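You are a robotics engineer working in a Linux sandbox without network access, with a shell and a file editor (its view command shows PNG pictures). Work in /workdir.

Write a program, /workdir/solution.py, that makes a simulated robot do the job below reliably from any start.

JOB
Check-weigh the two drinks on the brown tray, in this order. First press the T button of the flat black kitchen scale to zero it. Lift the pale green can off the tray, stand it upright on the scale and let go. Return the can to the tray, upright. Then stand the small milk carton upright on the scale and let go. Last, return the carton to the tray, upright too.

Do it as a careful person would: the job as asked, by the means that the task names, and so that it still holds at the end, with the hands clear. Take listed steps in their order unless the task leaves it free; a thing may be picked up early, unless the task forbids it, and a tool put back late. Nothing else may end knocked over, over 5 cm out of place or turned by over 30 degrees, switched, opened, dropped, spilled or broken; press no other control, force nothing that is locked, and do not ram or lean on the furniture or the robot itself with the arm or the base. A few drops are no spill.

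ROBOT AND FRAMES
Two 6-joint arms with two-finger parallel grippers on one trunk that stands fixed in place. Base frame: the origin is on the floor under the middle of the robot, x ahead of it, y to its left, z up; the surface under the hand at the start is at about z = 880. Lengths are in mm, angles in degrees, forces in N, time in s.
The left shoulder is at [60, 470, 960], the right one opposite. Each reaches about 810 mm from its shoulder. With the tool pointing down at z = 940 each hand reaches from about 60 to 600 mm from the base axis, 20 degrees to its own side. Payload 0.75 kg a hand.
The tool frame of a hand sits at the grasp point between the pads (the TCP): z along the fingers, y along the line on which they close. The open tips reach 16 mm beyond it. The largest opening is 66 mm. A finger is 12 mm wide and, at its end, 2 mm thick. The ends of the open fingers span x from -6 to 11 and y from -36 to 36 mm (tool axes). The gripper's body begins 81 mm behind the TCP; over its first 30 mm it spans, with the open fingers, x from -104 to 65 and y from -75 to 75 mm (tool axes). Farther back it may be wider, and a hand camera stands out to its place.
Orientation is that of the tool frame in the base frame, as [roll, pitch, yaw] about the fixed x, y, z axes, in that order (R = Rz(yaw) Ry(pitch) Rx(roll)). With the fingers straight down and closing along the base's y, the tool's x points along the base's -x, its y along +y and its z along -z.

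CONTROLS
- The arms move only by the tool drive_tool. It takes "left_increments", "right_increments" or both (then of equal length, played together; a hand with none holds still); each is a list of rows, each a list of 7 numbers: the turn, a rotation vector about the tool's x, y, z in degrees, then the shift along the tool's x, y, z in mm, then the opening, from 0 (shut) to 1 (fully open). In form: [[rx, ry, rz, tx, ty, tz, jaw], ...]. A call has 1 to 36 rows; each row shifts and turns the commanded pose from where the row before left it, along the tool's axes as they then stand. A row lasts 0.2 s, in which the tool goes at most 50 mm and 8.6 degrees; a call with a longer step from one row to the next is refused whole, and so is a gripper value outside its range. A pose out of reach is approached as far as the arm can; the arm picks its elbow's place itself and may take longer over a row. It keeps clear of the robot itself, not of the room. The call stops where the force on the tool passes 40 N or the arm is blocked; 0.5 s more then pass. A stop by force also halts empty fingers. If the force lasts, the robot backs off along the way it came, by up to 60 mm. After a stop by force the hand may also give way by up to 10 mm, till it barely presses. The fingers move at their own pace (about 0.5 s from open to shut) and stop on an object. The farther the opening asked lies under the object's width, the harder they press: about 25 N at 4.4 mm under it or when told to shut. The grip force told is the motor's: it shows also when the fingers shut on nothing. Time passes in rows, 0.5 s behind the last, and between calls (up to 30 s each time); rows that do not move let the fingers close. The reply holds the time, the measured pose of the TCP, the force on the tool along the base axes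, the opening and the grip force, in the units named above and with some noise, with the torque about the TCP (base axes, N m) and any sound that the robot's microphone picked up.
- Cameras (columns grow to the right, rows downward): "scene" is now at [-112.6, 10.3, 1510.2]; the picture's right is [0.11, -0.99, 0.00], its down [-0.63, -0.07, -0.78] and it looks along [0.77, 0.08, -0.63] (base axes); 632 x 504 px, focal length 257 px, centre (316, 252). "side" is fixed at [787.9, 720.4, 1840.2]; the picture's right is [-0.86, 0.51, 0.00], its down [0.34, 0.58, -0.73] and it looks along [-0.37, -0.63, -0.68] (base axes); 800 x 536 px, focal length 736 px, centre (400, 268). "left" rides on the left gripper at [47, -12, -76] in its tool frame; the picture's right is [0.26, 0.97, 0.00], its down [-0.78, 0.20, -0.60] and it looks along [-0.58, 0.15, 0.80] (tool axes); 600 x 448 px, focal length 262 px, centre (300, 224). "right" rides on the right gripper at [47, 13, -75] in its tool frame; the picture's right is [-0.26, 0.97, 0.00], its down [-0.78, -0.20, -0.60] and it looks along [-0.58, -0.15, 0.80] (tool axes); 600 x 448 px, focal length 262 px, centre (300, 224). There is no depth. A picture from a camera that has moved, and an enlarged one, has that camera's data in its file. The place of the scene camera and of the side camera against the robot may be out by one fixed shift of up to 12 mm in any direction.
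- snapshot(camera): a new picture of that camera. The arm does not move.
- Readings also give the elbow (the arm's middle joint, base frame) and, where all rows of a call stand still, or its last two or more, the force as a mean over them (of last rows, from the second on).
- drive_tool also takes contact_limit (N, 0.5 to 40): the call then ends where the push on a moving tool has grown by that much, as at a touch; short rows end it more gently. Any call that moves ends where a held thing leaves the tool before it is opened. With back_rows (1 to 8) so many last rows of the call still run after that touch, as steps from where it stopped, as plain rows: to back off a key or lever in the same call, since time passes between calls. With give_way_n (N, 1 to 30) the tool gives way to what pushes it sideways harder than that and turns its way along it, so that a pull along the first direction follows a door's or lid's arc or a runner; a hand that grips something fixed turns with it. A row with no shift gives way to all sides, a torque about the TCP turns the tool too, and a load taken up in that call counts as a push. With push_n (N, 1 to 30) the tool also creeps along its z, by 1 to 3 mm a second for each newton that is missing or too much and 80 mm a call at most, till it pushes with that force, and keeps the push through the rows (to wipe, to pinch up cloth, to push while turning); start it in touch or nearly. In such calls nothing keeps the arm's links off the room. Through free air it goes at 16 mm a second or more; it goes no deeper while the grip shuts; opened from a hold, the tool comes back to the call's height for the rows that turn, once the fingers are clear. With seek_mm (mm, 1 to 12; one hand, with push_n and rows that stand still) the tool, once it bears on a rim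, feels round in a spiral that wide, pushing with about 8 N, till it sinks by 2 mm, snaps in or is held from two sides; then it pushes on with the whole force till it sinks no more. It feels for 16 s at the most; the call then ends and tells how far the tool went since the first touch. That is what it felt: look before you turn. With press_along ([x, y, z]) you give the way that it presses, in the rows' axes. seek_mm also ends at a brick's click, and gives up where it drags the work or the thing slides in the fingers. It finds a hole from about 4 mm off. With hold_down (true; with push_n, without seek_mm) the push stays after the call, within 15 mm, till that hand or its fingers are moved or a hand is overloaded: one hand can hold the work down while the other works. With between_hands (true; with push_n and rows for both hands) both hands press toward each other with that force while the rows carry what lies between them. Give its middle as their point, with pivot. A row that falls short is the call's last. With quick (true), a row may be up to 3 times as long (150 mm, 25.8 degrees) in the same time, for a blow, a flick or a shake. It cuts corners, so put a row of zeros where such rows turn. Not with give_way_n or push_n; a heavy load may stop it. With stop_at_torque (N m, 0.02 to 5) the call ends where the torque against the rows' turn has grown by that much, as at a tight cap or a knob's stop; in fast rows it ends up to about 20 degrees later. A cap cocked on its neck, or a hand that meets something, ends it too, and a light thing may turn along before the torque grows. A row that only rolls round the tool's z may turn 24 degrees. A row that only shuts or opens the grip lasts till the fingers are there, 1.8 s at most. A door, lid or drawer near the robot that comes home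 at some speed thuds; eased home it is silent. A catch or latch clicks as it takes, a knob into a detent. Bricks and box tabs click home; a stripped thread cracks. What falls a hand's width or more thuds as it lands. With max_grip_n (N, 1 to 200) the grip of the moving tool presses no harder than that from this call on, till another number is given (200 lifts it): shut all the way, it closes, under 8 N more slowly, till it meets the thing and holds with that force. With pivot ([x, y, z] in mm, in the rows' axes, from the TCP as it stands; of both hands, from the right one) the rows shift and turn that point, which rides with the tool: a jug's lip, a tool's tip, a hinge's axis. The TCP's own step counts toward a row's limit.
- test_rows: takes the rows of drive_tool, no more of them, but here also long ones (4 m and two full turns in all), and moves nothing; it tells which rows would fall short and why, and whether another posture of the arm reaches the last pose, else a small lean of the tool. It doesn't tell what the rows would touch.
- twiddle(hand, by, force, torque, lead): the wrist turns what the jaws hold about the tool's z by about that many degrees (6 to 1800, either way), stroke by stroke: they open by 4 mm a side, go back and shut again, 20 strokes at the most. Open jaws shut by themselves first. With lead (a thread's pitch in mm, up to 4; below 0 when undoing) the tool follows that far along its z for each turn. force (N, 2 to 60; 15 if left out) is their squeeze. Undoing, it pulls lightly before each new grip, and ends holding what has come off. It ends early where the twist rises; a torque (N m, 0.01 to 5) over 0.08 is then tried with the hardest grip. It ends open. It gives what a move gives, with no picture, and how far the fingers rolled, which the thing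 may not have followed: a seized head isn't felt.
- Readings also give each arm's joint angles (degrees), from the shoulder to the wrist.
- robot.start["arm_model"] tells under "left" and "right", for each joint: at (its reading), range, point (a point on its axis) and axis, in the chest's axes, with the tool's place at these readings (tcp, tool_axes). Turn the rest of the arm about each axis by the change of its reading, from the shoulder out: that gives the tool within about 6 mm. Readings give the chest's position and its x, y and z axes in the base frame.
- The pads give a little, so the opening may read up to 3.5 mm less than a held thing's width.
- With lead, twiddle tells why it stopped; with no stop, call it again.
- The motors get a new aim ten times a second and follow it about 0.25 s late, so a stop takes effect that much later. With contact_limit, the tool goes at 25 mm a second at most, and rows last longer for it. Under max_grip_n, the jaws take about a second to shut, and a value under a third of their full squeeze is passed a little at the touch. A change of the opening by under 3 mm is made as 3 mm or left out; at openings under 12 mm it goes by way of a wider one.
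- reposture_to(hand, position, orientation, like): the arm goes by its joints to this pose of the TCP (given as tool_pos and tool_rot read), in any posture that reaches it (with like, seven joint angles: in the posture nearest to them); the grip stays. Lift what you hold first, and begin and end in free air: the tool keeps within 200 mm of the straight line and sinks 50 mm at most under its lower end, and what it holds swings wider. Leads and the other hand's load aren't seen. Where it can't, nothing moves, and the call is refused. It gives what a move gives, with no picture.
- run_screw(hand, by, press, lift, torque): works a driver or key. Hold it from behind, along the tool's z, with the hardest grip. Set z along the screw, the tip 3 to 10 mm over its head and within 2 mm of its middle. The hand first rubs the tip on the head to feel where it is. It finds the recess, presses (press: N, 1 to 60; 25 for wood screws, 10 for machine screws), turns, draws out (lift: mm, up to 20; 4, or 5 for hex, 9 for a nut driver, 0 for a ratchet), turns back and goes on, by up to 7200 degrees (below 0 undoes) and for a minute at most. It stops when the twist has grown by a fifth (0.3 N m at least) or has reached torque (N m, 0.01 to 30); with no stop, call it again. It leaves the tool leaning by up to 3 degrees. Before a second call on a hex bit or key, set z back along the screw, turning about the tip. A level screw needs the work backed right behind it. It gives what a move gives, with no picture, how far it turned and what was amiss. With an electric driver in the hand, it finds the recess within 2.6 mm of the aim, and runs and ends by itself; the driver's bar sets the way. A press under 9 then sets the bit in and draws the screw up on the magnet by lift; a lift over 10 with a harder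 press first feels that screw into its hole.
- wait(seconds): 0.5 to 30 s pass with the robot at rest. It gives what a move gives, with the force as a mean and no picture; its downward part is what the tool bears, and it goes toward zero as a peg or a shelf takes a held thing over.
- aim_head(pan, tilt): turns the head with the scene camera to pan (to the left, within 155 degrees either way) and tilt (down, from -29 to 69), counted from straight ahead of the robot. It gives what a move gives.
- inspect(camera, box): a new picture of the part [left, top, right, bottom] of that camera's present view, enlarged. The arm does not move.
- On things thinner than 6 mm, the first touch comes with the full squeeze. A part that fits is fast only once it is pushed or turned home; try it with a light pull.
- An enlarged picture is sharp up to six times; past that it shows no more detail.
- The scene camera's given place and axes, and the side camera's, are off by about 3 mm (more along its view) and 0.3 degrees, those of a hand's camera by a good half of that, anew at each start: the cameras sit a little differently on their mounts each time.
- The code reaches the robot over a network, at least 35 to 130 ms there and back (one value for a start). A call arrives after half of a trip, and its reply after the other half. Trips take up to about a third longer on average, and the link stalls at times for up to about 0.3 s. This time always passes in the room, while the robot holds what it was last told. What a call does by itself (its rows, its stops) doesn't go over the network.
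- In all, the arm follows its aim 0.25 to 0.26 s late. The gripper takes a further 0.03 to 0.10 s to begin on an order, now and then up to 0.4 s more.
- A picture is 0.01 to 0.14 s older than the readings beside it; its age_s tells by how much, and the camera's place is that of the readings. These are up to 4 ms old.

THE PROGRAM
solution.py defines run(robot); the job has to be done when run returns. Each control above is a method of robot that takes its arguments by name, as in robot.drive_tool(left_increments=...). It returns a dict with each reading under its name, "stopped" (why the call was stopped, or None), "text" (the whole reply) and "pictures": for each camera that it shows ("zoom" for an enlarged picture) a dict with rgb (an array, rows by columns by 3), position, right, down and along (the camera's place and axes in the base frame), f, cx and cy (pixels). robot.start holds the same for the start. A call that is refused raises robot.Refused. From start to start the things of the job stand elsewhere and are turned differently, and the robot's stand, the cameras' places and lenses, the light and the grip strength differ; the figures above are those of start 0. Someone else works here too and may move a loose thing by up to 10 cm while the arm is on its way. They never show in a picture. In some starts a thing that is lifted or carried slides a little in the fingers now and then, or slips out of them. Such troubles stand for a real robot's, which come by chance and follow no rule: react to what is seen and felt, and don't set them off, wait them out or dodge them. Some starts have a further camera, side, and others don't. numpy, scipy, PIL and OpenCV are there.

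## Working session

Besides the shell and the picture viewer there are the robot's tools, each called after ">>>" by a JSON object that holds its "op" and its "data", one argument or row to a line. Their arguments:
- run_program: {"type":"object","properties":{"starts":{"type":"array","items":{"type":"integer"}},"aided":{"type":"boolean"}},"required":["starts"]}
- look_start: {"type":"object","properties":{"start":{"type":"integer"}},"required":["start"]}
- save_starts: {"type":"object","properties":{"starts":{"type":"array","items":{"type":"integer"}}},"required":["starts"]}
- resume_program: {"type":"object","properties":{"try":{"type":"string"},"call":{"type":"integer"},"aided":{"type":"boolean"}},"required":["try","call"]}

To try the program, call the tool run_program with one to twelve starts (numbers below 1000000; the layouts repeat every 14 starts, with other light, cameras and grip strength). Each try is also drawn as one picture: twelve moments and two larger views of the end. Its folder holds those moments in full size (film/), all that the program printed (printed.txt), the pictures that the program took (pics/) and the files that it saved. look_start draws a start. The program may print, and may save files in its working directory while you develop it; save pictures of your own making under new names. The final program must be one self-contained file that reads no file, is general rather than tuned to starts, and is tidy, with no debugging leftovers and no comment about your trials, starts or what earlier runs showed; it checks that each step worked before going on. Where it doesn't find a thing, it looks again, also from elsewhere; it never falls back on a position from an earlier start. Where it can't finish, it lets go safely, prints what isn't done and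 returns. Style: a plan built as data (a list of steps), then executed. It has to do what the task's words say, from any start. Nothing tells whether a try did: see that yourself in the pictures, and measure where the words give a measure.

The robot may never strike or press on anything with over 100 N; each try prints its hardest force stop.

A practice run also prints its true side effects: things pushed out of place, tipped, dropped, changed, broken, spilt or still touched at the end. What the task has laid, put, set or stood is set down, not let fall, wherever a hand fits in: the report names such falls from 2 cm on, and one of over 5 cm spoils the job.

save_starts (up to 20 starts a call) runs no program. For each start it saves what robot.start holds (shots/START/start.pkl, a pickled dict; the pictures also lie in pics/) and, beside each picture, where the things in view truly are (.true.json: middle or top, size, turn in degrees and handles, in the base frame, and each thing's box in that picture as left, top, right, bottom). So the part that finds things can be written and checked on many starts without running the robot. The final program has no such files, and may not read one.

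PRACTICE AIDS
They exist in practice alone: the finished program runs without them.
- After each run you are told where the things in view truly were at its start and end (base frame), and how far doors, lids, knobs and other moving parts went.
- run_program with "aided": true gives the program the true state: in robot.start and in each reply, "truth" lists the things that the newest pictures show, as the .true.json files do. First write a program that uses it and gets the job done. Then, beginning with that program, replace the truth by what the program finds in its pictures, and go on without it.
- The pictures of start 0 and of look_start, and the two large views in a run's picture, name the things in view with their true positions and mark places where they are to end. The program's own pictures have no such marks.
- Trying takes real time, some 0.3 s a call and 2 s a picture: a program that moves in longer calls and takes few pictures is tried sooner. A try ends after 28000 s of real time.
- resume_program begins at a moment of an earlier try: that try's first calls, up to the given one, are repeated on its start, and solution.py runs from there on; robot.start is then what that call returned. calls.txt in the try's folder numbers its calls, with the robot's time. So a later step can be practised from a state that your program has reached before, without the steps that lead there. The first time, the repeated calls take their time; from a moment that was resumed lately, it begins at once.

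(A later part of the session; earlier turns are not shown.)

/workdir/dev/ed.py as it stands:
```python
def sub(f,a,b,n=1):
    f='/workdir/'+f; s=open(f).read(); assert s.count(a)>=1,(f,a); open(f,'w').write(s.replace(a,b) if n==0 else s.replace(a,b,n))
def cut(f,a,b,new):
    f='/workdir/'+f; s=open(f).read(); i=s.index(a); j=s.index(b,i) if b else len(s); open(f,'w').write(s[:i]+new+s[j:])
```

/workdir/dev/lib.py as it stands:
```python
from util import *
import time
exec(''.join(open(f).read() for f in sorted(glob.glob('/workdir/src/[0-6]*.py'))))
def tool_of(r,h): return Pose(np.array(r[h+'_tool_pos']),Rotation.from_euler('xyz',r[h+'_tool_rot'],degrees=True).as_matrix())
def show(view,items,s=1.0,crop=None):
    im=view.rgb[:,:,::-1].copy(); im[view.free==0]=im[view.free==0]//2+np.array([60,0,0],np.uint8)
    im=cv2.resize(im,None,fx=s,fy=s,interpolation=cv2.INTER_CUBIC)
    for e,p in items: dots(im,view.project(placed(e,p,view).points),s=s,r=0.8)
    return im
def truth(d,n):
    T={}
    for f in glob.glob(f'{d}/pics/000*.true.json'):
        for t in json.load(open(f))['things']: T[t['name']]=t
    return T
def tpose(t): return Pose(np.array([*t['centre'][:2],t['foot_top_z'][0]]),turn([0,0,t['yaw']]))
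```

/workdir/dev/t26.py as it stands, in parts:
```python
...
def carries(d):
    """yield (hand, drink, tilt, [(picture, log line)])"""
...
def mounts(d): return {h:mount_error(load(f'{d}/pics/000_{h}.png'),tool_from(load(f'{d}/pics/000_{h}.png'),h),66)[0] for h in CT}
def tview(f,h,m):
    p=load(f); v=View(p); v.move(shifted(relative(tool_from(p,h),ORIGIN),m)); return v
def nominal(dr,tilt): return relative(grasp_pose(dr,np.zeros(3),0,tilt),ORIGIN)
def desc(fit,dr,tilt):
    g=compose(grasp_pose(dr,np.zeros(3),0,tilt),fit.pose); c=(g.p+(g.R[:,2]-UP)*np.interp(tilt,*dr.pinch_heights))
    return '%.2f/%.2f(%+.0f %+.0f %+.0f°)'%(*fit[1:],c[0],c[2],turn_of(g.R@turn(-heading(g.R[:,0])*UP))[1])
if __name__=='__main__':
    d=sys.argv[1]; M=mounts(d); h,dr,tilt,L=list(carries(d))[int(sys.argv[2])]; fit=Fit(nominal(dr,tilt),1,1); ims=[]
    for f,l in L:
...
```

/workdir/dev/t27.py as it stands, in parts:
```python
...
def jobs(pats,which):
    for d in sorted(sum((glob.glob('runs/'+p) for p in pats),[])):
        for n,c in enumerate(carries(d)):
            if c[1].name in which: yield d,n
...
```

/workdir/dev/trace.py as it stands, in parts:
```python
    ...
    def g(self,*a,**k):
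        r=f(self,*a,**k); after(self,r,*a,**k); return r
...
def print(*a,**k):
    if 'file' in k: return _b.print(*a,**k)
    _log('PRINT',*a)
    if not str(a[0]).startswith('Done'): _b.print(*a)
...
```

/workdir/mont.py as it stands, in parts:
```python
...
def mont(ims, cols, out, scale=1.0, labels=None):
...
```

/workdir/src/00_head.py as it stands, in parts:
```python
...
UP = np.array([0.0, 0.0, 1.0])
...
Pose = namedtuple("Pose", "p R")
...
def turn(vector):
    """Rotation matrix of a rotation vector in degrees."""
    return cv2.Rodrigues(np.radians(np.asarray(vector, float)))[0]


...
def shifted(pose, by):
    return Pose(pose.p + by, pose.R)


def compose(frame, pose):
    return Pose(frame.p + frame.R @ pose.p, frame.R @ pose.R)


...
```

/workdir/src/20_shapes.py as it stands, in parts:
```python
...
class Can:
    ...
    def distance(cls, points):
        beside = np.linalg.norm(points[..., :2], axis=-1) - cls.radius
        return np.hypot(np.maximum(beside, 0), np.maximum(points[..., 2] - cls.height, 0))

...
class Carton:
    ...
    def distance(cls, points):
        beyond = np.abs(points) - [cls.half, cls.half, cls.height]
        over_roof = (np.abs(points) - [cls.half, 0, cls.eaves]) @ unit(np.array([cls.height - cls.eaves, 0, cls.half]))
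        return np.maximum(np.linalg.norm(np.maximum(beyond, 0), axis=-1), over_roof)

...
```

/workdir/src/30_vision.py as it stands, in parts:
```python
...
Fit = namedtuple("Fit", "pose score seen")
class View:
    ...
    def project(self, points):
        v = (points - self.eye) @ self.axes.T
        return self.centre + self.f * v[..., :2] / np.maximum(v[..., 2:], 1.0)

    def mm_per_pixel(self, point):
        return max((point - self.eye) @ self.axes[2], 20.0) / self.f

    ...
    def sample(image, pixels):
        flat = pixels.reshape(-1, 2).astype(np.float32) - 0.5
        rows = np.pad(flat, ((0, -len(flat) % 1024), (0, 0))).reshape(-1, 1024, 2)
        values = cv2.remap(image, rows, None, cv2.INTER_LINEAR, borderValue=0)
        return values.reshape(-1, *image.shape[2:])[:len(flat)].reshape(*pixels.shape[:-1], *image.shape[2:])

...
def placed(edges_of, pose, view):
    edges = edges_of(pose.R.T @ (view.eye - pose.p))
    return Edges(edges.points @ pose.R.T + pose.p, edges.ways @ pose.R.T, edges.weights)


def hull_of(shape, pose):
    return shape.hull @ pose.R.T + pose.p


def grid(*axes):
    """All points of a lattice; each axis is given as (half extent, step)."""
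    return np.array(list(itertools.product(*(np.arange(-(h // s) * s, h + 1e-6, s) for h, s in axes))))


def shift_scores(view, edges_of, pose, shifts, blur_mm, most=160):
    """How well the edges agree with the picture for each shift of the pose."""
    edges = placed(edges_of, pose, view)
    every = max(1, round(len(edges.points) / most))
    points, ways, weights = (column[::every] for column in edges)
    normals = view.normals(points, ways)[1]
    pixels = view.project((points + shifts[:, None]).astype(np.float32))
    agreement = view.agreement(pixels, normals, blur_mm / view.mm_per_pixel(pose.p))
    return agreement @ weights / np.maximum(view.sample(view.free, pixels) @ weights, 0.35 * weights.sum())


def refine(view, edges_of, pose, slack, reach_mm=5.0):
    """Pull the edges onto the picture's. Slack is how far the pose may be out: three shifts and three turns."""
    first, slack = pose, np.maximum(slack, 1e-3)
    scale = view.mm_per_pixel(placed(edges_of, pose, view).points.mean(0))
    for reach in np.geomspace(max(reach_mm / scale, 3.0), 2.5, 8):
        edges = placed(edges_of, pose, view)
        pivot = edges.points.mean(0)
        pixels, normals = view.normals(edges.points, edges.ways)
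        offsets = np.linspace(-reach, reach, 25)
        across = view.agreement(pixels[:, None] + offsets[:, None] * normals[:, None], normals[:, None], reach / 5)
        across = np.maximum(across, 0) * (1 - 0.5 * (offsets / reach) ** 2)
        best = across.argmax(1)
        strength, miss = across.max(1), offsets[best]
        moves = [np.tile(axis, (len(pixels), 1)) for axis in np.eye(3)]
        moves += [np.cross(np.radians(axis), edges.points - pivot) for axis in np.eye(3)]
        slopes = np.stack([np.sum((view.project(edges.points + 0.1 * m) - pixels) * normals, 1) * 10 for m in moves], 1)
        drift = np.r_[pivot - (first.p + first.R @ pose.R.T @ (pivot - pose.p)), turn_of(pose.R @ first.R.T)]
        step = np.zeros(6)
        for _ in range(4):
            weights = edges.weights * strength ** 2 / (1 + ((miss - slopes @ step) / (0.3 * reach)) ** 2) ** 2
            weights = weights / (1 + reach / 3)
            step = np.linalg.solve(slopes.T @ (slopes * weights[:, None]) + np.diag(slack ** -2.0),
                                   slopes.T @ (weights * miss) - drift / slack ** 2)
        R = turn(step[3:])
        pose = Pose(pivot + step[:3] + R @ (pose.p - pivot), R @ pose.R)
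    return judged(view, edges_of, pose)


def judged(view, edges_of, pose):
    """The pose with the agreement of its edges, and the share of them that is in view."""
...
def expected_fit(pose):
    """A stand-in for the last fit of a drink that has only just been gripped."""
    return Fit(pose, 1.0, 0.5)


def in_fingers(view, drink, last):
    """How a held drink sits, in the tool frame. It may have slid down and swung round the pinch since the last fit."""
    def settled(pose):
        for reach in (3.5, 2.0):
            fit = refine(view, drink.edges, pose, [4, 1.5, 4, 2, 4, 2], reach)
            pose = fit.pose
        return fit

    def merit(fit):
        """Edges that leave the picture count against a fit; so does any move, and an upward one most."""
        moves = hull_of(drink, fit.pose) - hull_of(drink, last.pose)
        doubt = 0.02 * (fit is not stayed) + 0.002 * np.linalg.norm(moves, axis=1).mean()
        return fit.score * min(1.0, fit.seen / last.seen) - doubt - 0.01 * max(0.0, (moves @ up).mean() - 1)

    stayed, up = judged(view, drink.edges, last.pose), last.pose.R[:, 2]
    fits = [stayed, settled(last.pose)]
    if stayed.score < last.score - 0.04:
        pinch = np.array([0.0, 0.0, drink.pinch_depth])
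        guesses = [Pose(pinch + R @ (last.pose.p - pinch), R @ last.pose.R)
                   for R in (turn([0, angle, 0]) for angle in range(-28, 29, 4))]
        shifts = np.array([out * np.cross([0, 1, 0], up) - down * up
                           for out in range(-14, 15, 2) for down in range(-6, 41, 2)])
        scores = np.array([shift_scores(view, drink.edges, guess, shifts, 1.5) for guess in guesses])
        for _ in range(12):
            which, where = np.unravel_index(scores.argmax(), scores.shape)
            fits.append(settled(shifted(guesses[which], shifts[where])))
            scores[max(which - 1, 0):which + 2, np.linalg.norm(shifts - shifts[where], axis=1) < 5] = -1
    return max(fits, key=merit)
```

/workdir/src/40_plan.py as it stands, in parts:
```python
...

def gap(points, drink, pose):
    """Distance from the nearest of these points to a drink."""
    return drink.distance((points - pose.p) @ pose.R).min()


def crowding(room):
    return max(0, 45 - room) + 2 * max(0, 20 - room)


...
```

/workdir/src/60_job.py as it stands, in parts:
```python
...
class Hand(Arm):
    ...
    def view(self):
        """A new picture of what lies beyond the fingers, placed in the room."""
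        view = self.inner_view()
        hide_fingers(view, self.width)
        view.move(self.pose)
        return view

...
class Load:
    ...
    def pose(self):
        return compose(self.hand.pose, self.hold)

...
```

```bash
cd /workdir; python3 dev/summ.py runs/023_*; grep -v "follow" runs/023_start211/trace.txt | cut -c1-220 | sed -n 1,90p
```

```text
023_start200   498 #370 {'carton': 0.61, 'scale': 0.69, 'can': 0.62, 'in': 0.53} clicks 1 
      ***    60 #40   sight FAIL scale 0.13 0.29 
      ***    60 #40 PRINT Trying again: the right hand does not see the scale where it was.
   can l-1/48 w58.9 -> k16 touch +3/8
   can l-64/48 w58.9 [SHIFT k7 t19 low 915/None lean -11/None w57.5] [SHIFT k11 t30 low 904/None lean 8/None w55.9] -> k18 touch +0/5
   carton l1/48 w56.8 -> k26 touch -0/4
   carton l-53/48 w56.8 -> k25 touch +0/6
023_start201   442 #329 {'carton': 0.55, 'scale': 0.7, 'can': 0.63, 'in': 0.54} clicks 1 
   can r52/55 w58.8 -> k14 touch -1/6
   can r18/48 w59.8 -> k14 touch -3/6
   carton l0/48 w56.8 -> k25 touch +1/4
   carton l-47/48 w56.8 -> k25 touch -1/5
023_start202   512 #396 {'carton': 0.56, 'scale': 0.65, 'can': 0.6, 'in': 0.48} clicks 1 
   can l2/74 w56.8 -> k17 touch +5/6
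   can r1/55 w58.9 -> k16 touch -0/10
   carton l1/62 w56.8 -> k34 touch -1/6
   can l-43/40 w59.9 -> k14 touch -3/6
   carton r45/40 w56.8 -> k16 touch -2/4
023_start203   415 #309 {'carton': 0.57, 'scale': 0.64, 'can': 0.6, 'in': 0.48} clicks 1 
   can r49/48 w59.5 -> k15 touch -3/7
   can r56/48 w58.5 -> k15 touch +8/2
   carton l1/62 w56.8 [SHIFT k8 t17 low 884/None lean 3/None w56.8 POOR] [REGRIP k9 t24 low 883/None lean 0/None w56.8] -> k25
   carton r45/40 w56.8 -> k18 touch +1/3
023_start204   444 #344 {'carton': 0.47, 'scale': 0.69, 'can': 0.65, 'in': 0.51} clicks 1 
      ***    59 #40   sight FAIL scale 0.38 0.36 
      ***    59 #40 PRINT Trying again: the right hand does not see the scale where it was.
   can l-1/48 w58.7 -> k15 touch -1/9
   can l-58/48 w58.7 -> k17 touch +1/5
   carton l0/48 w57.0 -> k25 touch -2/5
   carton l-58/40 w56.8 -> k24 touch +2/4
023_start205   499 #376 {'carton': 0.55, 'scale': 0.73, 'can': 0.61, 'in': 0.53} clicks 1 
   can r36/48 w59.0 -> k18 touch -1/6
   can r6/48 w58.7 -> k18 touch +10/1
   carton l-89/48 w56.9 -> k12 touch -0/5
   carton r11/48 w56.9 -> k19 touch -0/6
   carton r7/48 w56.9 [SHIFT k6 t11 low 897/None lean -1/None w56.9 POOR] [REGRIP k7 t19 low 898/None lean -1/None w56.9] [SHIFT k9 t24 low 908/None lean -1/None w56.9] -> k25
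023_start206   453 #339 {'carton': 0.47, 'scale': 0.64, 'can': 0.65, 'in': 0.49} clicks 1 
   can l-1/48 w59.2 -> k18 touch -3/5
   can l-64/48 w59.2 -> k16 touch +0/5
   carton l1/40 w56.8 [SHIFT k18 t40 low 907/None lean 1/None w56.8] -> k26 touch -1/4
   carton l-66/40 w56.8 -> k25 touch +1/4
023_start207   469 #360 {'carton': 0.61, 'scale': 0.64, 'can': 0.6, 'in': 0.53} clicks 1 
   can r42/68 w57.8 -> k16 touch +1/5
   can r0/55 w58.5 -> k16 touch -1/6
   carton l1/48 w56.9 [SHIFT k11 t27 low 910/None lean 1/None w56.9] -> k29 touch +2/5
   carton l-45/55 w56.9 [SHIFT k3 t6 low 898/None lean -1/None w56.9 POOR] [REGRIP k4 t14 low 898/None lean -0/None w56.9] -> k29
023_start208   484 #371 {'carton': 0.61, 'scale': 0.73, 'can': 0.6, 'in': 0.5} clicks 1 
   can l1/74 w57.4 -> k17 touch -4/8
   can r77/55 w57.8 -> k17 touch -3/8
   carton l1/62 w56.6 -> k35 touch -2/6
   carton l-45/62 w56.6 -> k30 touch +2/4
023_start209   522 #385 {'carton': 0.59, 'scale': 0.69, 'can': 0.61, 'in': 0.52} clicks 1 
   can r49/48 w58.8 -> k18 touch +1/5
   can r3/48 w58.6 -> k18 touch +6/3
   carton l0/48 w56.9 [SHIFT k2 t3 low 884/None lean 1/None w56.7 POOR] [REGRIP k3 t11 low 882/None lean -2/None w56.7] -> k16
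   carton r60/40 w56.7 -> k19 touch +1/4
   carton r4/48 w56.7 -> k25 touch -2/6
023_start210   469 #351 {'carton': 0.56, 'scale': 0.69, 'can': 0.56, 'in': 0.44} clicks 1 
   can r64/55
      ***    88 #57   sight FAIL can 0.33 0.29 
      ***    88 #57 PRINT Trying again: the right hand does not see the can where it was.
   can l-0/62 w58.0 -> k19 touch -2/5
   can r20/48 w58.4 -> k19 touch -1/8
   carton l1/48 w56.8 -> k24 touch +0/7
   carton l-66/48 w56.8 -> k23 touch +2/4
023_start211   259 #190 {'carton': 0.62, 'scale': 0.74, 'can': 0.63, 'in': 0.41} clicks 1 
      ***    57 #38   sight FAIL scale 0.15 0.33 
      ***    57 #38 PRINT Trying again: the right hand does not see the scale where it was.
   can r66/68 w57.8 [SHIFT k9 t26 low 904/None lean 15/None w57.1] [SHIFT k10 t32 low 911/None lean -2/None w57.1 POOR] [SHIFT k12 t37 low 912/None lean -1/None w57.1 POOR] [SHIFT k18 t49 low 903/None lean 29/None w57.1 POOR] [SHIFT k19 t55 low 912/None lean 32/None w57.1 POOR]
      ***   173 #123 PRINT Trying again: there is no good place left to set the can down.
      ***   259 #190 PRINT Stopped: the can cannot be found standing upright. Not done: stand the can on the scale and let go; return the ca
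   12 #12 survey tray [482. 170.] -0 0.62/1.00 | scale [ 371. -172.] 4 0.73/1.00 | carton [484. 252.] 1 0.63/1.00  | can [484. 120.] -0 0.67/1.00 
   12 #12 PRINT Done: find the tray, the scale and the drinks.
   20 #14   sight left carton 0.62 0.86 vs exp [ 0.2 -0.1 -0.2] yaw 0.7 ('off', array([-0.1, -0.1, -0. ,  1.9,  0.1,  1.1, -1. ,  0.3,  0.7]))
   23 #16   sight left carton 0.66 0.83 vs exp [-1.3  1.5 -0.6] yaw 0.3 ('off', array([-0.3, -0.1, -0.1,  2.7,  0.1,  0.6, -0.5, -2.4,  1.2]))
   27 #18   sight left carton 0.63 0.89 vs exp [-0.6 -0.3  0.5] yaw 1.1 ('off', array([-0.5,  0. , -0. ,  3.1,  0.1,  0.2, -0.4, -1.9,  1.6]))
   33 #23 survey tray [482. 170.] -0 0.62/1.00 | scale [ 371. -172.] 4 0.73/1.00 | carton [484. 252.] 0 0.63/1.00  | can [484. 120.] -0 0.68/1.00 
   33 #23 PRINT Done: take bearings with the left hand.
   37 #25   sight right scale 0.74 0.90 vs exp [ 1.1  0.7 -0.6] yaw 5.0 ('off', array([-0.3, -0.1, -0. , -0.1,  0.7,  0.8, -5.2, -3.1,  1.5]))
   40 #27   sight right scale 0.75 0.81 vs exp [-0.2  1.  -0.1] yaw 4.5 ('off', array([-0.2, -0. ,  0. , -0.6,  0.5,  1.6, -6.1, -3.2,  2. ]))
   44 #29   sight right scale 0.74 0.85 vs exp [-1.2 -1.2  0.2] yaw 4.7 ('off', array([-0.1, -0.1, -0. , -0.8,  0.6,  2. , -5.6, -2. ,  1.6]))
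   50 #34 survey tray [482. 170.] -0 0.62/1.00 | scale [ 371. -172.] 4 0.74/0.85 | carton [484. 252.] 0 0.63/1.00  | can [484. 120.] -0 0.68/1.00 
   50 #34 PRINT Done: take bearings with the right hand.
   54 #36   sight right scale 0.76 0.57 vs exp [-1.1 -1.  -0.6] yaw 4.4 
   57 #38     low scale 0.15 0.33 [ 380.4 -177.4  886.3]
   57 #38   sight FAIL scale 0.15 0.33 
   57 #38 PRINT Trying again: the right hand does not see the scale where it was.
   67 #46 survey tray [482. 170.] -0 0.62/1.00 | scale [ 459. -219.] 4 0.72/1.00 | carton [484. 252.] 0 0.63/1.00  | can [484. 120.] -0 0.68/1.00 
   74 #48   sight right scale 0.76 0.50 vs exp [-2.3 -1.7  0.3] yaw 4.5 
   77 #50   sight right scale 0.76 0.44 vs exp [-0.  -0.3  0.3] yaw 4.3 
   79 #52   sight right scale 0.78 0.31 vs exp [ 0.1 -0.1 -0.2] yaw 4.3 
   83 #54     sink z 924.1 f 6.0
   85 #55     sink z 921.5 f 6.4
   87 #56    !! drive_tool heard: click
   87 #56     sink z 919.3 f 8.9
   88 #57     sink z 919.0 f 15.1
   98 #63 survey tray [482. 170.] -0 0.62/1.00 | scale [ 459. -219.] 4 0.78/0.31 | carton [484. 252.] 0 0.63/1.00  | can [484. 120.] -0 0.68/1.00 
   98 #63 PRINT Done: press the T button.
   98 #63 take can right az 66 68
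  104 #65   sight right can 0.63 0.79 vs exp [-5.7 -2.5  3.7] yaw -0.1 
  106 #67   sight right can 0.71 0.56 vs exp [ 2.3 -0.7 -1.6] yaw -0.2 ('off', array([-0.3,  0.2, -0.1, -0.8,  0.6,  2. , -5.5, -0.2,  2.4]))
  110 #69   sight right can 0.73 0.52 vs exp [-2.1 -1.5  0.4] yaw -0.2 
  112 #71   trim [-54.6   0.  -19.3] [-0.3  0.5  0. ] [ 51.  50.   0.  40.  34.  27. -38.]
  118 #73   jaws right 0.5 9 -> 57.8 7.2 at [-0.1  0.4 -1.6] [-0.1  0.2 -0.1]
  118 #74    inhand can grasp fit 0.58 low 884 lean 0 held 884  w 57.8 7.2 f [ 5.  6. -0.] xy [478. 115.] firm
  124 #78    inhand can same fit 0.58 low 899 lean 0 held 899  w 57.8 6.9 f [-20. -18.   0.] xy [483. 120.] firm
  124 #80   glance False tray [482. 170.] -0 0.62/1.00 | scale [ 459. -219.] 4 0.78/0.31 | carton [484. 252.] 1 0.63/1.00  | can [484. 120.] -0 0.73/0.52 
  130 #83    inhand can same fit 0.57 low 909 lean 0 held 909  w 57.8 7.4 f [12. 13. -6.] xy [484. 100.] firm
  133 #86    inhand can same fit 0.58 low 913 lean 1 held 912  w 57.8 7.2 f [19. 19. -5.] xy [483.  81.] firm
  135 #88    inhand can same fit 0.60 low 911 lean 1 held 911  w 57.8 7.2 f [16. 17. -5.] xy [482.  61.] firm
  138 #90    inhand can same fit 0.60 low 910 lean 0 held 910  w 57.8 7.1 f [16. 17. -4.] xy [481.  42.] firm
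  140 #92    inhand can same fit 0.59 low 912 lean 1 held 911  w 57.8 6.9 f [ 5.  7. -7.] xy [476.  21.] firm
  142 #94    inhand can same fit 0.61 low 912 lean 0 held 912  w 57.8 7.5 f [15. 15. -4.] xy [477.   3.] firm
  144 #96    inhand can SHIFT fit 0.42 low 904 lean 15 held 904  w 57.1 5.6 f [11. 12. -6.] xy [470. -41.] firm
  144 #96   new route 11 [ 458.1 -210.6  898. ] tilt 79 upright 83
  150 #100    inhand can SHIFT fit 0.41 low 911 lean -2 held 911  w 57.1 5.8 f [16. 13. -4.] xy [472. -34.] POOR
  150 #100   new route 10 [481.7 103.6 884. ] tilt 76 upright 76
  152 #102    inhand can same fit 0.43 low 906 lean -0 held 910  w 57.1 6.0 f [-10. -11.  -1.] xy [469. -35.] POOR
  152 #104   glance False tray [482. 170.] -0 0.62/1.00 | scale [ 459. -219.] 4 0.78/0.31 | carton [484. 252.] 0 0.63/1.00  | can [484. 120.] -0 0.73/0.52 
  155 #106    inhand can SHIFT fit 0.42 low 912 lean -1 held 912  w 57.1 5.3 f [-12. -12.   1.] xy [474. -17.] POOR
  155 #106   new route 9 [481.7 103.8 884. ] tilt 76 upright 76
  155 #107    inhand can same fit 0.42 low 912 lean -1 held 912  w 57.1 5.3 f [-12. -12.   1.] xy [474. -17.] POOR
  155 #109   glance False tray [482. 170.] -0 0.62/1.00 | scale [ 459. -219.] 4 0.78/0.31 | carton [484. 252.] 0 0.63/1.00  | can [484. 120.] -0 0.73/0.52 
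  159 #111    inhand can same fit 0.43 low 914 lean 0 held 914  w 57.1 5.3 f [-14. -13.   1.] xy [478.   2.] POOR
  161 #113    inhand can same fit 0.45 low 912 lean 0 held 912  w 57.1 5.6 f [-15. -14.   1.] xy [479.  22.] POOR
  163 #115    inhand can same fit 0.44 low 912 lean 0 held 912  w 57.1 5.6 f [-14. -15.   2.] xy [481.  42.] POOR
  165 #117    inhand can same fit 0.50 low 912 lean 0 held 913  w 57.1 5.9 f [-15. -16.   2.] xy [483.  61.] POOR
  167 #119    inhand can SHIFT fit 0.67 low 903 lean 29 held 903  w 57.1 5.7 f [-17. -17.   1.] xy [476.  23.] POOR
  167 #119   new route 7 [481.6 103.8 884. ] tilt 84 upright 104
  173 #123    inhand can SHIFT fit 0.68 low 912 lean 32 held 912  w 57.1 5.6 f [16. 19. -5.] xy [469. -11.] POOR
  173 #123 PRINT Trying again: there is no good place left to set the can down.
  178 #125     sink z 1040.6 f -1.0
  180 #126     sink z 1040.8 f -0.8
  181 #127     sink z 1040.5 f -0.1
  183 #128     sink z 1039.8 f 1.2
  184 #129     sink z 1039.3 f 1.6
  186 #130     sink z 1039.5 f 2.6
  188 #131   jaws right 1.0 200 -> 66.0 0.0 
  195 #135     low can 0.19 1.00 [471.2  77.2 884. ]
  195 #135     low can 0.14 1.00 [ 392.5 -291.6  898. ]
  195 #136     low can 0.19 1.00 [336.9  75.8 880. ]
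  195 #137     low can 0.17 1.00 [476.1  78.6 880. ]
  195 #138     low can 0.18 1.00 [ 401.6 -301.6  880. ]
  195 #139     low can 0.19 1.00 [ 723.3 -226.1  880. ]
  195 #140     low can 0.26 1.00 [437.3 233.5 880. ]
  195 #141     low can 0.18 1.00 [500.9 264.1 880. ]
  202 #144     low can 0.35 0.95 [446.5 259.1 884. ]
  209 #147     low can 0.25 1.00 [521.2 244.9 884. ]
  214 #150     low can 0.21 0.81 [ 394.4 -149.   898. ]
  216 #154     low can 0.23 0.48 [468.9 222.5 884. ]
  216 #154     low can 0.17 1.00 [ 386.9 -288.6  898. ]
  216 #155     low can 0.21 1.00 [335.6  77.  880. ]
  216 #156     low can 0.17 1.00 [476.7  78.3 880. ]
  216 #157     low can 0.18 1.00 [ 402.7 -299.   880. ]
  216 #158     low can 0.21 1.00 [ 638.9 -207.1  880. ]
  216 #159     low can 0.27 1.00 [439.4 235.6 880. ]
  216 #160     low can 0.16 1.00 [499.5 254.7 880. ]
  223 #163     low can 0.31 0.97 [436.3 259.5 884. ]
  230 #166     low can 0.25 1.00 [521.6 244.9 884. ]
  235 #169     low can 0.23 0.81 [ 394.9 -148.4  898. ]
  237 #173     low can 0.19 1.00 [470.3  74.7 884. ]
```

View /workdir/runs/023_start211/film.png

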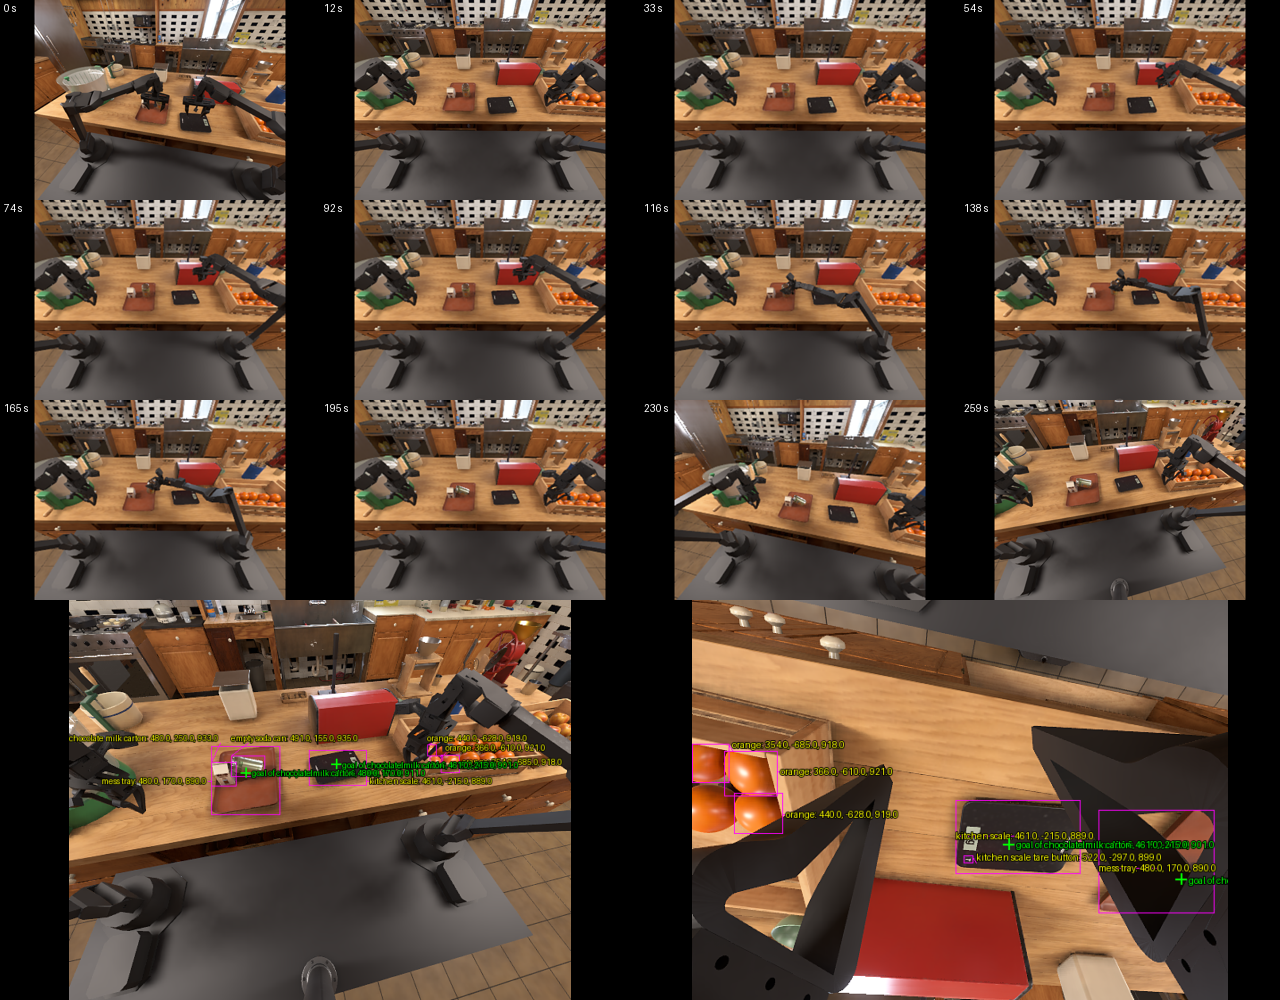

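```bash
cd /workdir && sed -i 's/Fit(nominal(dr,tilt),1,1)/Fit(nominal(dr,tilt),1,0.5)/' dev/t26.py && python3 dev/t26.py runs/023_start211 0 7 8 9 13 17 18 | cut -c1-150; ls runs/023_start211/pics | grep png | tr '\n' ' '; ls runs/023_start211/film
```

```text
/092_right.png 0.58/0.76(+1 -3 -0°) inhand can grasp fit 0.58 low 884 lean 0 held 884  w 57.8 7.2 f [ 5.  6. -0.] xy [478. 115.] fi
/097_right.png 0.59/0.76(+1 -3 -0°) inhand can same fit 0.58 low 899 lean 0 held 899  w 57.8 6.9 f [-20. -18.   0.] xy [483. 120.] 
/103_right.png 0.58/0.76(+1 -3 -0°) inhand can same fit 0.57 low 909 lean 0 held 909  w 57.8 7.4 f [12. 13. -6.] xy [484. 100.] fir
/106_right.png 0.59/0.76(+1 -3 -0°) inhand can same fit 0.58 low 913 lean 1 held 912  w 57.8 7.2 f [19. 19. -5.] xy [483.  81.] fir
/108_right.png 0.60/0.76(+1 -3 -0°) inhand can same fit 0.60 low 911 lean 1 held 911  w 57.8 7.2 f [16. 17. -5.] xy [482.  61.] fir
/111_right.png 0.59/0.76(+1 -3 -0°) inhand can same fit 0.60 low 910 lean 0 held 910  w 57.8 7.1 f [16. 17. -4.] xy [481.  42.] fir
/113_right.png 0.59/0.76(+1 -3 -0°) inhand can same fit 0.59 low 912 lean 1 held 911  w 57.8 6.9 f [ 5.  7. -7.] xy [476.  21.] fir
/115_right.png 0.60/0.76(+1 -3 -0°) inhand can same fit 0.61 low 912 lean 0 held 912  w 57.8 7.5 f [15. 15. -4.] xy [477.   3.] fir
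/117_right.png 0.48/0.69(-1 -9 +19°) inhand can SHIFT fit 0.42 low 904 lean 15 held 904  w 57.1 5.6 f [11. 12. -6.] xy [470. -41.] f
/122_right.png 0.43/0.69(-1 -9 +19°) inhand can SHIFT fit 0.41 low 911 lean -2 held 911  w 57.1 5.8 f [16. 13. -4.] xy [472. -34.] P
/124_right.png 0.42/0.69(-1 -9 +19°) inhand can same fit 0.43 low 906 lean -0 held 910  w 57.1 6.0 f [-10. -11.  -1.] xy [469. -35.]
/129_right.png 0.42/0.69(-1 -9 +19°) inhand can SHIFT fit 0.42 low 912 lean -1 held 912  w 57.1 5.3 f [-12. -12.   1.] xy [474. -17.
/130_right.png 0.41/0.69(-1 -9 +19°) inhand can same fit 0.42 low 912 lean -1 held 912  w 57.1 5.3 f [-12. -12.   1.] xy [474. -17.]
/134_right.png 0.44/0.69(-1 -9 +23°) inhand can same fit 0.43 low 914 lean 0 held 914  w 57.1 5.3 f [-14. -13.   1.] xy [478.   2.] 
/136_right.png 0.45/0.69(-1 -9 +23°) inhand can same fit 0.45 low 912 lean 0 held 912  w 57.1 5.6 f [-15. -14.   1.] xy [479.  22.] 
/138_right.png 0.48/0.69(-1 -9 +23°) inhand can same fit 0.44 low 912 lean 0 held 912  w 57.1 5.6 f [-14. -15.   2.] xy [481.  42.] 
/141_right.png 0.48/0.69(-1 -9 +23°) inhand can same fit 0.50 low 912 lean 0 held 913  w 57.1 5.9 f [-15. -16.   2.] xy [483.  61.] 
/143_right.png 0.48/0.69(-1 -9 +23°) inhand can SHIFT fit 0.67 low 903 lean 29 held 903  w 57.1 5.7 f [-17. -17.   1.] xy [476.  23.
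/148_right.png 0.79/1.00(-24 -7 +51°) inhand can SHIFT fit 0.68 low 912 lean 32 held 912  w 57.1 5.6 f [16. 19. -5.] xy [469. -11.] P
000_left.png 000_right.png 000_scene.png 000_side.png 010_scene.png 011_zoom.png 012_zoom.png 013_zoom.png 014_zoom.png 017_left.png 019_left.png 022_left.png 027_zoom.png 028_zoom.png 030_right.png 033_right.png 035_right.png 040_zoom.png 041_zoom.png 044_right.png 046_right.png 053_zoom.png 054_zoom.png 055_zoom.png 056_zoom.png 059_right.png 061_right.png 064_right.png 077_zoom.png 078_zoom.png 081_right.png 083_right.png 086_right.png 092_right.png 097_right.png 098_zoom.png 099_zoom.png 103_right.png 106_right.png 108_right.png 111_right.png 113_right.png 115_right.png 117_right.png 122_right.png 124_right.png 125_zoom.png 126_zoom.png 129_right.png 130_right.png 131_zoom.png 132_zoom.png 134_right.png 136_right.png 138_right.png 141_right.png 143_right.png 148_right.png 161_zoom.png 162_zoom.png 163_zoom.png 164_zoom.png 165_zoom.png 166_zoom.png 167_zoom.png 168_zoom.png 170_left.png 174_left.png 177_right.png 180_scene.png 181_zoom.png 182_zoom.png 183_zoom.png 184_zoom.png 185_zoom.png 186_zoom.png 187_zoom.png 188_zoom.png 190_left.png 193_left.png 197_right.png 200_scene.png 201_zoom.png 202_zoom.png 203_zoom.png 204_zoom.png 205_zoom.png 206_zoom.png 207_zoom.png 208_zoom.png 210_left.png 213_left.png 217_right.png 00_0s.png
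01_12s.png
02_33s.png
03_54s.png
04_74s.png
05_92s.png
06_116s.png
07_138s.png
08_165s.png
09_195s.png
10_230s.png
11_259s.png
```

View /workdir/v/a.png

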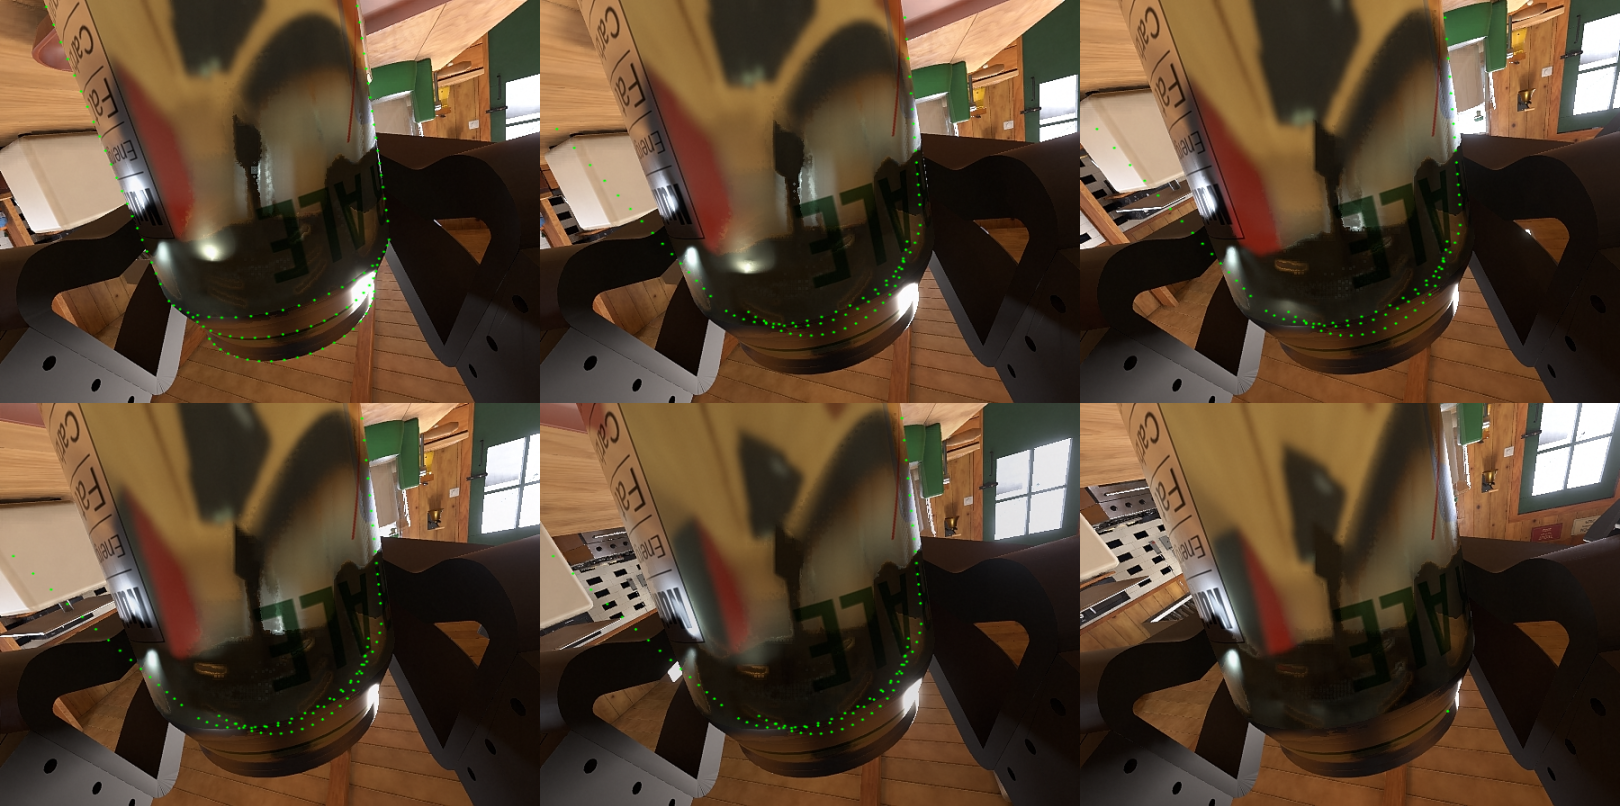

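```bash
cd /workdir && cat > dev/t28.py <<'E'
from t26 import *
d=sys.argv[1]; M=mounts(d); h,dr,tilt,L=list(carries(d))[int(sys.argv[2])]; k=int(sys.argv[3])
fit=Fit(nominal(dr,tilt),1,0.5)
for f,l in L[:k]: fit=in_fingers(tview(f,h,M[h]),dr,fit)
v=tview(L[k][0],h,M[h]); last=fit; up=last.pose.R[:,2]; pinch=np.array([0,0,dr.pinch_depth]); res=[]
print('last',desc(last,dr,tilt),'stayed',desc(judged(v,dr.edges,last.pose),dr,tilt))
for a in range(-10,11,2):
  R=turn([0,a,0]); g=Pose(pinch+R@(last.pose.p-pinch),R@last.pose.R)
  for out in np.arange(-6,6.1,1):
    for down in np.arange(-6,6.1,1):
      f=judged(v,dr.edges,shifted(g,out*np.cross([0,1,0],up)-down*up)); res.append((f.score,a,out,down,f))
res.sort(key=lambda r:-r[0]); ims=[]
for r in res[:8]:
    f=refine(v,dr.edges,r[4].pose,[4,1.5,4,2,4,2],2.0); print(r[:4],desc(r[4],dr,tilt),desc(f,dr,tilt))
ims=[show(v,[(dr.edges,p)]) for p in (last.pose,res[0][4].pose)]
mont(ims,2,'v/a.png',1.3)
E
python3 dev/t28.py runs/023_start211 0 8
```

```text
last 0.60/0.76(+1 -3 -0°) stayed 0.23/0.76(+1 -3 -0°)
(np.float64(0.5765126872118587), -2, np.float64(-3.0), np.float64(0.0)) 0.58/0.74(-2 -3 -2°) 0.60/0.74(-3 -3 -2°)
(np.float64(0.5602252751951086), -2, np.float64(-4.0), np.float64(1.0)) 0.56/0.74(-3 -4 -2°) 0.60/0.74(-3 -3 -2°)
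(np.float64(0.5594436323859483), -4, np.float64(-4.0), np.float64(0.0)) 0.56/0.74(-3 -3 -4°) 0.60/0.74(-3 -3 -2°)
(np.float64(0.547746570829956), 0, np.float64(-3.0), np.float64(0.0)) 0.55/0.74(-2 -3 -0°) 0.60/0.74(-3 -3 -2°)
(np.float64(0.5387124876085451), -2, np.float64(-4.0), np.float64(0.0)) 0.54/0.74(-3 -3 -2°) 0.60/0.74(-3 -3 -2°)
(np.float64(0.5300541541701019), -4, np.float64(-4.0), np.float64(5.0)) 0.53/0.72(-3 -8 -4°) 0.51/0.73(-3 -7 -2°)
(np.float64(0.5294530387884808), -2, np.float64(-3.0), np.float64(-1.0)) 0.53/0.76(-2 -2 -2°) 0.60/0.74(-3 -3 -2°)
(np.float64(0.5245463863548232), 0, np.float64(-3.0), np.float64(-1.0)) 0.52/0.75(-2 -2 -0°) 0.60/0.74(-3 -3 -2°)
```

View /workdir/v/a.png

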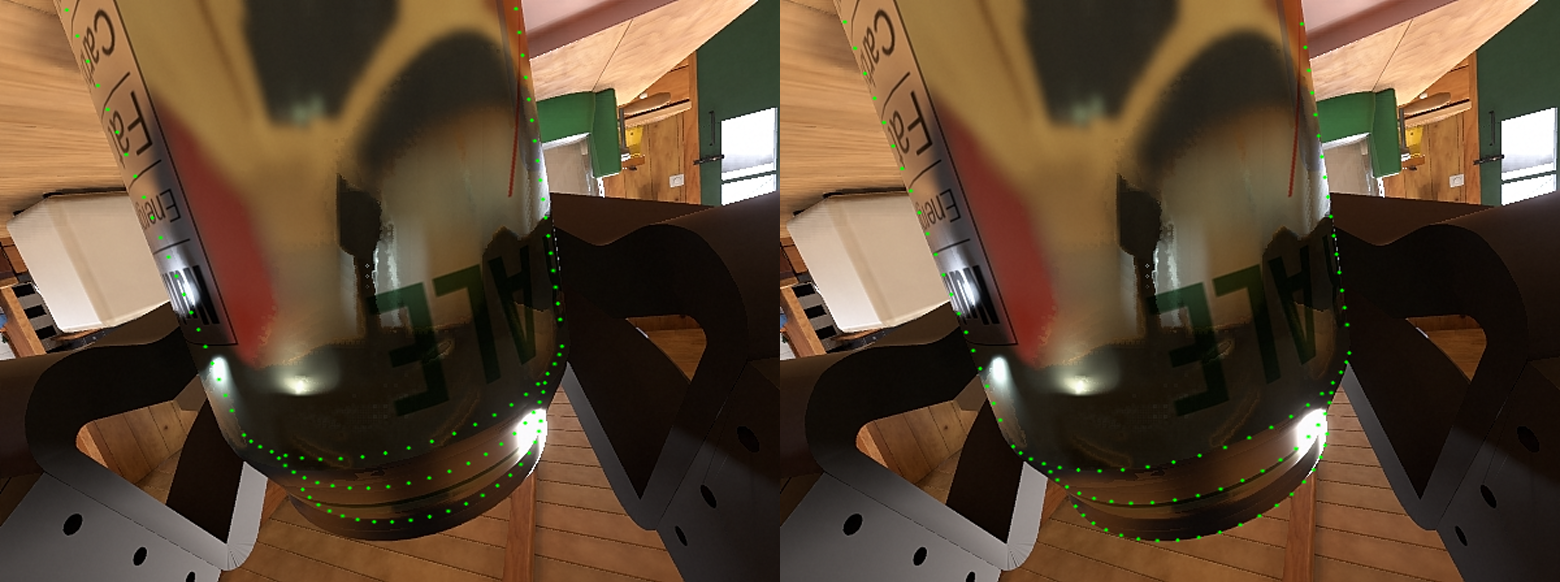

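```bash
cd /workdir && python3 - <<'E'
import sys; sys.path.insert(0,'dev')
from ed import *
f='src/30_vision.py'
cut(f,"def shift_scores(","def refine(",'''def shift_scores(view, edges_of, pose, shifts, blur_mm, least_seen=0.35):
    """How well the edges agree with the picture for each shift of the pose."""
    edges = placed(edges_of, pose, view)
    every = max(1, round(len(edges.points) / 160))
    points, ways, weights = (column[::every] for column in edges)
    normals = view.normals(points, ways)[1]
    pixels = view.project((points + shifts[:, None]).astype(np.float32))
    agreement = view.agreement(pixels, normals, blur_mm / view.mm_per_pixel(points.mean(0)))
    return agreement @ weights / np.maximum(view.sample(view.free, pixels) @ weights, least_seen * weights.sum())


''')
cut(f,"def in_fingers(",None,'''def in_fingers(view, drink, last):
    """How a held drink sits, in the tool frame. It may have slid and swung round the pinch since the last fit."""
    pinch, up = np.array([0.0, 0.0, drink.pinch_depth]), last.pose.R[:, 2]
    outward = np.cross([0, 1, 0], up)

    def settled(pose, reach):
        return refine(view, drink.edges, pose, [4, 1.5, 4, 2, 4, 2], reach)

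    def possible(pose):
        return gap(view.eye, drink, pose) > 12

    def merit(fit):
        """Edges that leave the picture count against a fit; so does any move, and an upward one most."""
        moves = hull_of(drink, fit.pose) - hull_of(drink, last.pose)
        doubt = 0.02 * (fit is not stayed) + 0.002 * np.linalg.norm(moves, axis=1).mean()
        return fit.score * min(1.0, fit.seen / last.seen) - doubt - 0.01 * max(0.0, (moves @ up).mean() - 1)

    stayed = judged(view, drink.edges, last.pose)
    fits = [stayed, settled(last.pose, 2.0), settled(last.pose, 3.5)]
    if stayed.score < last.score - 0.04:
        swings = [turn([0, angle, 0]) for angle in range(-30, 31, 2)]
        guesses = [Pose(pinch + R @ (last.pose.p - pinch) + out * outward, R @ last.pose.R)
                   for R in swings for out in range(-15, 16, 5)]
        guesses = list(filter(possible, guesses))
        shifts = np.array([out * outward - down * up for out in range(-2, 3) for down in range(-6, 41)])
        scores = np.array([shift_scores(view, drink.edges, guess, shifts, 0.6, last.seen) for guess in guesses])
        ends = np.array([[guess.p, guess.p + drink.height * guess.R[:, 2]] for guess in guesses])[:, None] + shifts[:, None]
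        scores -= 0.002 * np.linalg.norm(ends - [last.pose.p, last.pose.p + drink.height * up], axis=-1).mean(-1)
        for _ in range(10):
            which, where = np.unravel_index(scores.argmax(), scores.shape)
            fits.append(settled(shifted(guesses[which], shifts[where]), 1.5))
            scores[np.linalg.norm(ends - ends[which, where], axis=-1).max(-1) < 5] = -1
    return max((fit for fit in fits if fit is stayed or possible(fit.pose)), key=merit)
''')
cut('src/40_plan.py',"def gap(","def crowding","")
sub(f,"def grid(",'''def gap(points, drink, pose):
    """Distance from the nearest of these points to a drink."""
    return drink.distance((points - pose.p) @ pose.R).min()


def grid(''')
E
cat > dev/t29.py <<'E'
"""perturbed-prior test of the wide search: t29.py drink every [globs]"""
from t26 import *
from t27 import jobs
from multiprocessing import Pool
def one(a):
    d,n,every=a; rng=np.random.default_rng(n)
    M=mounts(d); h,dr,tilt,L=list(carries(d))[n]; fit=expected_fit(nominal(dr,tilt)); out=[]; t=0
    if dr is Carton:
        v=tview(L[0][0],h,M[h]); fit=max((expected_fit(compose(fit.pose,Pose(np.zeros(3),turn(a*UP)))) for a in (0,90)),key=lambda g:in_fingers(v,dr,g).score)
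    seq=[]
    for k,(p,l) in enumerate(L):
        if 'REGRIP' in l: break
        v=tview(p,h,M[h]); new=in_fingers(v,dr,fit)
        if k and np.abs(hull_of(dr,new.pose)-hull_of(dr,fit.pose)).max()>7: seq.append('k%d %s'%(k,desc(new,dr,tilt)))
        if k==0 or new.score>=0.4: fit=new
        else: seq.append('k%d LOW %.2f'%(k,new.score))
        if k%every==every//2:
            up=fit.pose.R[:,2]; pinch=np.array([0,0,dr.pinch_depth]); R=turn([0,rng.normal(0,5),0]); dz=rng.choice([rng.uniform(-1,5),rng.uniform(5,25)])
            q=Pose(pinch+R@(fit.pose.p-pinch)+rng.normal(0,3)*np.cross([0,1,0],up)+dz*up,R@fit.pose.R)
            t0=time.time(); g=in_fingers(v,dr,Fit(q,fit.score,fit.seen)); t=time.time()-t0
            e=np.linalg.norm(hull_of(dr,g.pose)-hull_of(dr,fit.pose),axis=1).max()
            out.append((e,k,desc(fit,dr,tilt),desc(g,dr,tilt),'dz %.0f'%dz))
    return d[5:],n,tilt,out,seq,t
if __name__=='__main__':
    J=[(d,n,int(sys.argv[2])) for d,n in jobs(sys.argv[3:] or ['021*','022*','023*'],sys.argv[1].split(','))]
    with Pool(2) as p: R=p.map(one,J,1)
    E=[]
    for d,n,tilt,out,seq,t in R:
        if seq: print(d,n,tilt,'SEQ',*seq[:6])
        for o in out:
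            E.append(o[0])
            if o[0]>9: print(d,n,tilt,'%.0f'%o[0],*o[1:])
    E=np.array(E); print(len(E),'>5:',(E>5).sum(),'>9:',(E>9).sum(),'>15:',(E>15).sum(),'t %.2f'%np.mean([r[5] for r in R]))
E
time python3 dev/t29.py can 4
```

```text
021_start0 0 55 SEQ k11 0.61/0.78(+10 -17 -0°)
022_start114 0 74 SEQ k7 0.60/0.71(-4 +2 -6°)
022_start114 0 74 11 18 0.54/0.71(-4 +2 -6°) 0.60/0.68(-5 +1 -1°) dz 2
023_start200 1 48 13 6 0.54/0.75(-4 -2 -5°) 0.56/0.81(+0 +2 -10°) dz 13
023_start210 1 48 17 10 0.49/0.60(-0 +3 -2°) 0.58/0.39(-1 +19 -1°) dz 16
225 >5: 8 >9: 3 >15: 1 t 0.69
real	2m31.933s
user	4m48.336s
sys	0m6.436s
```

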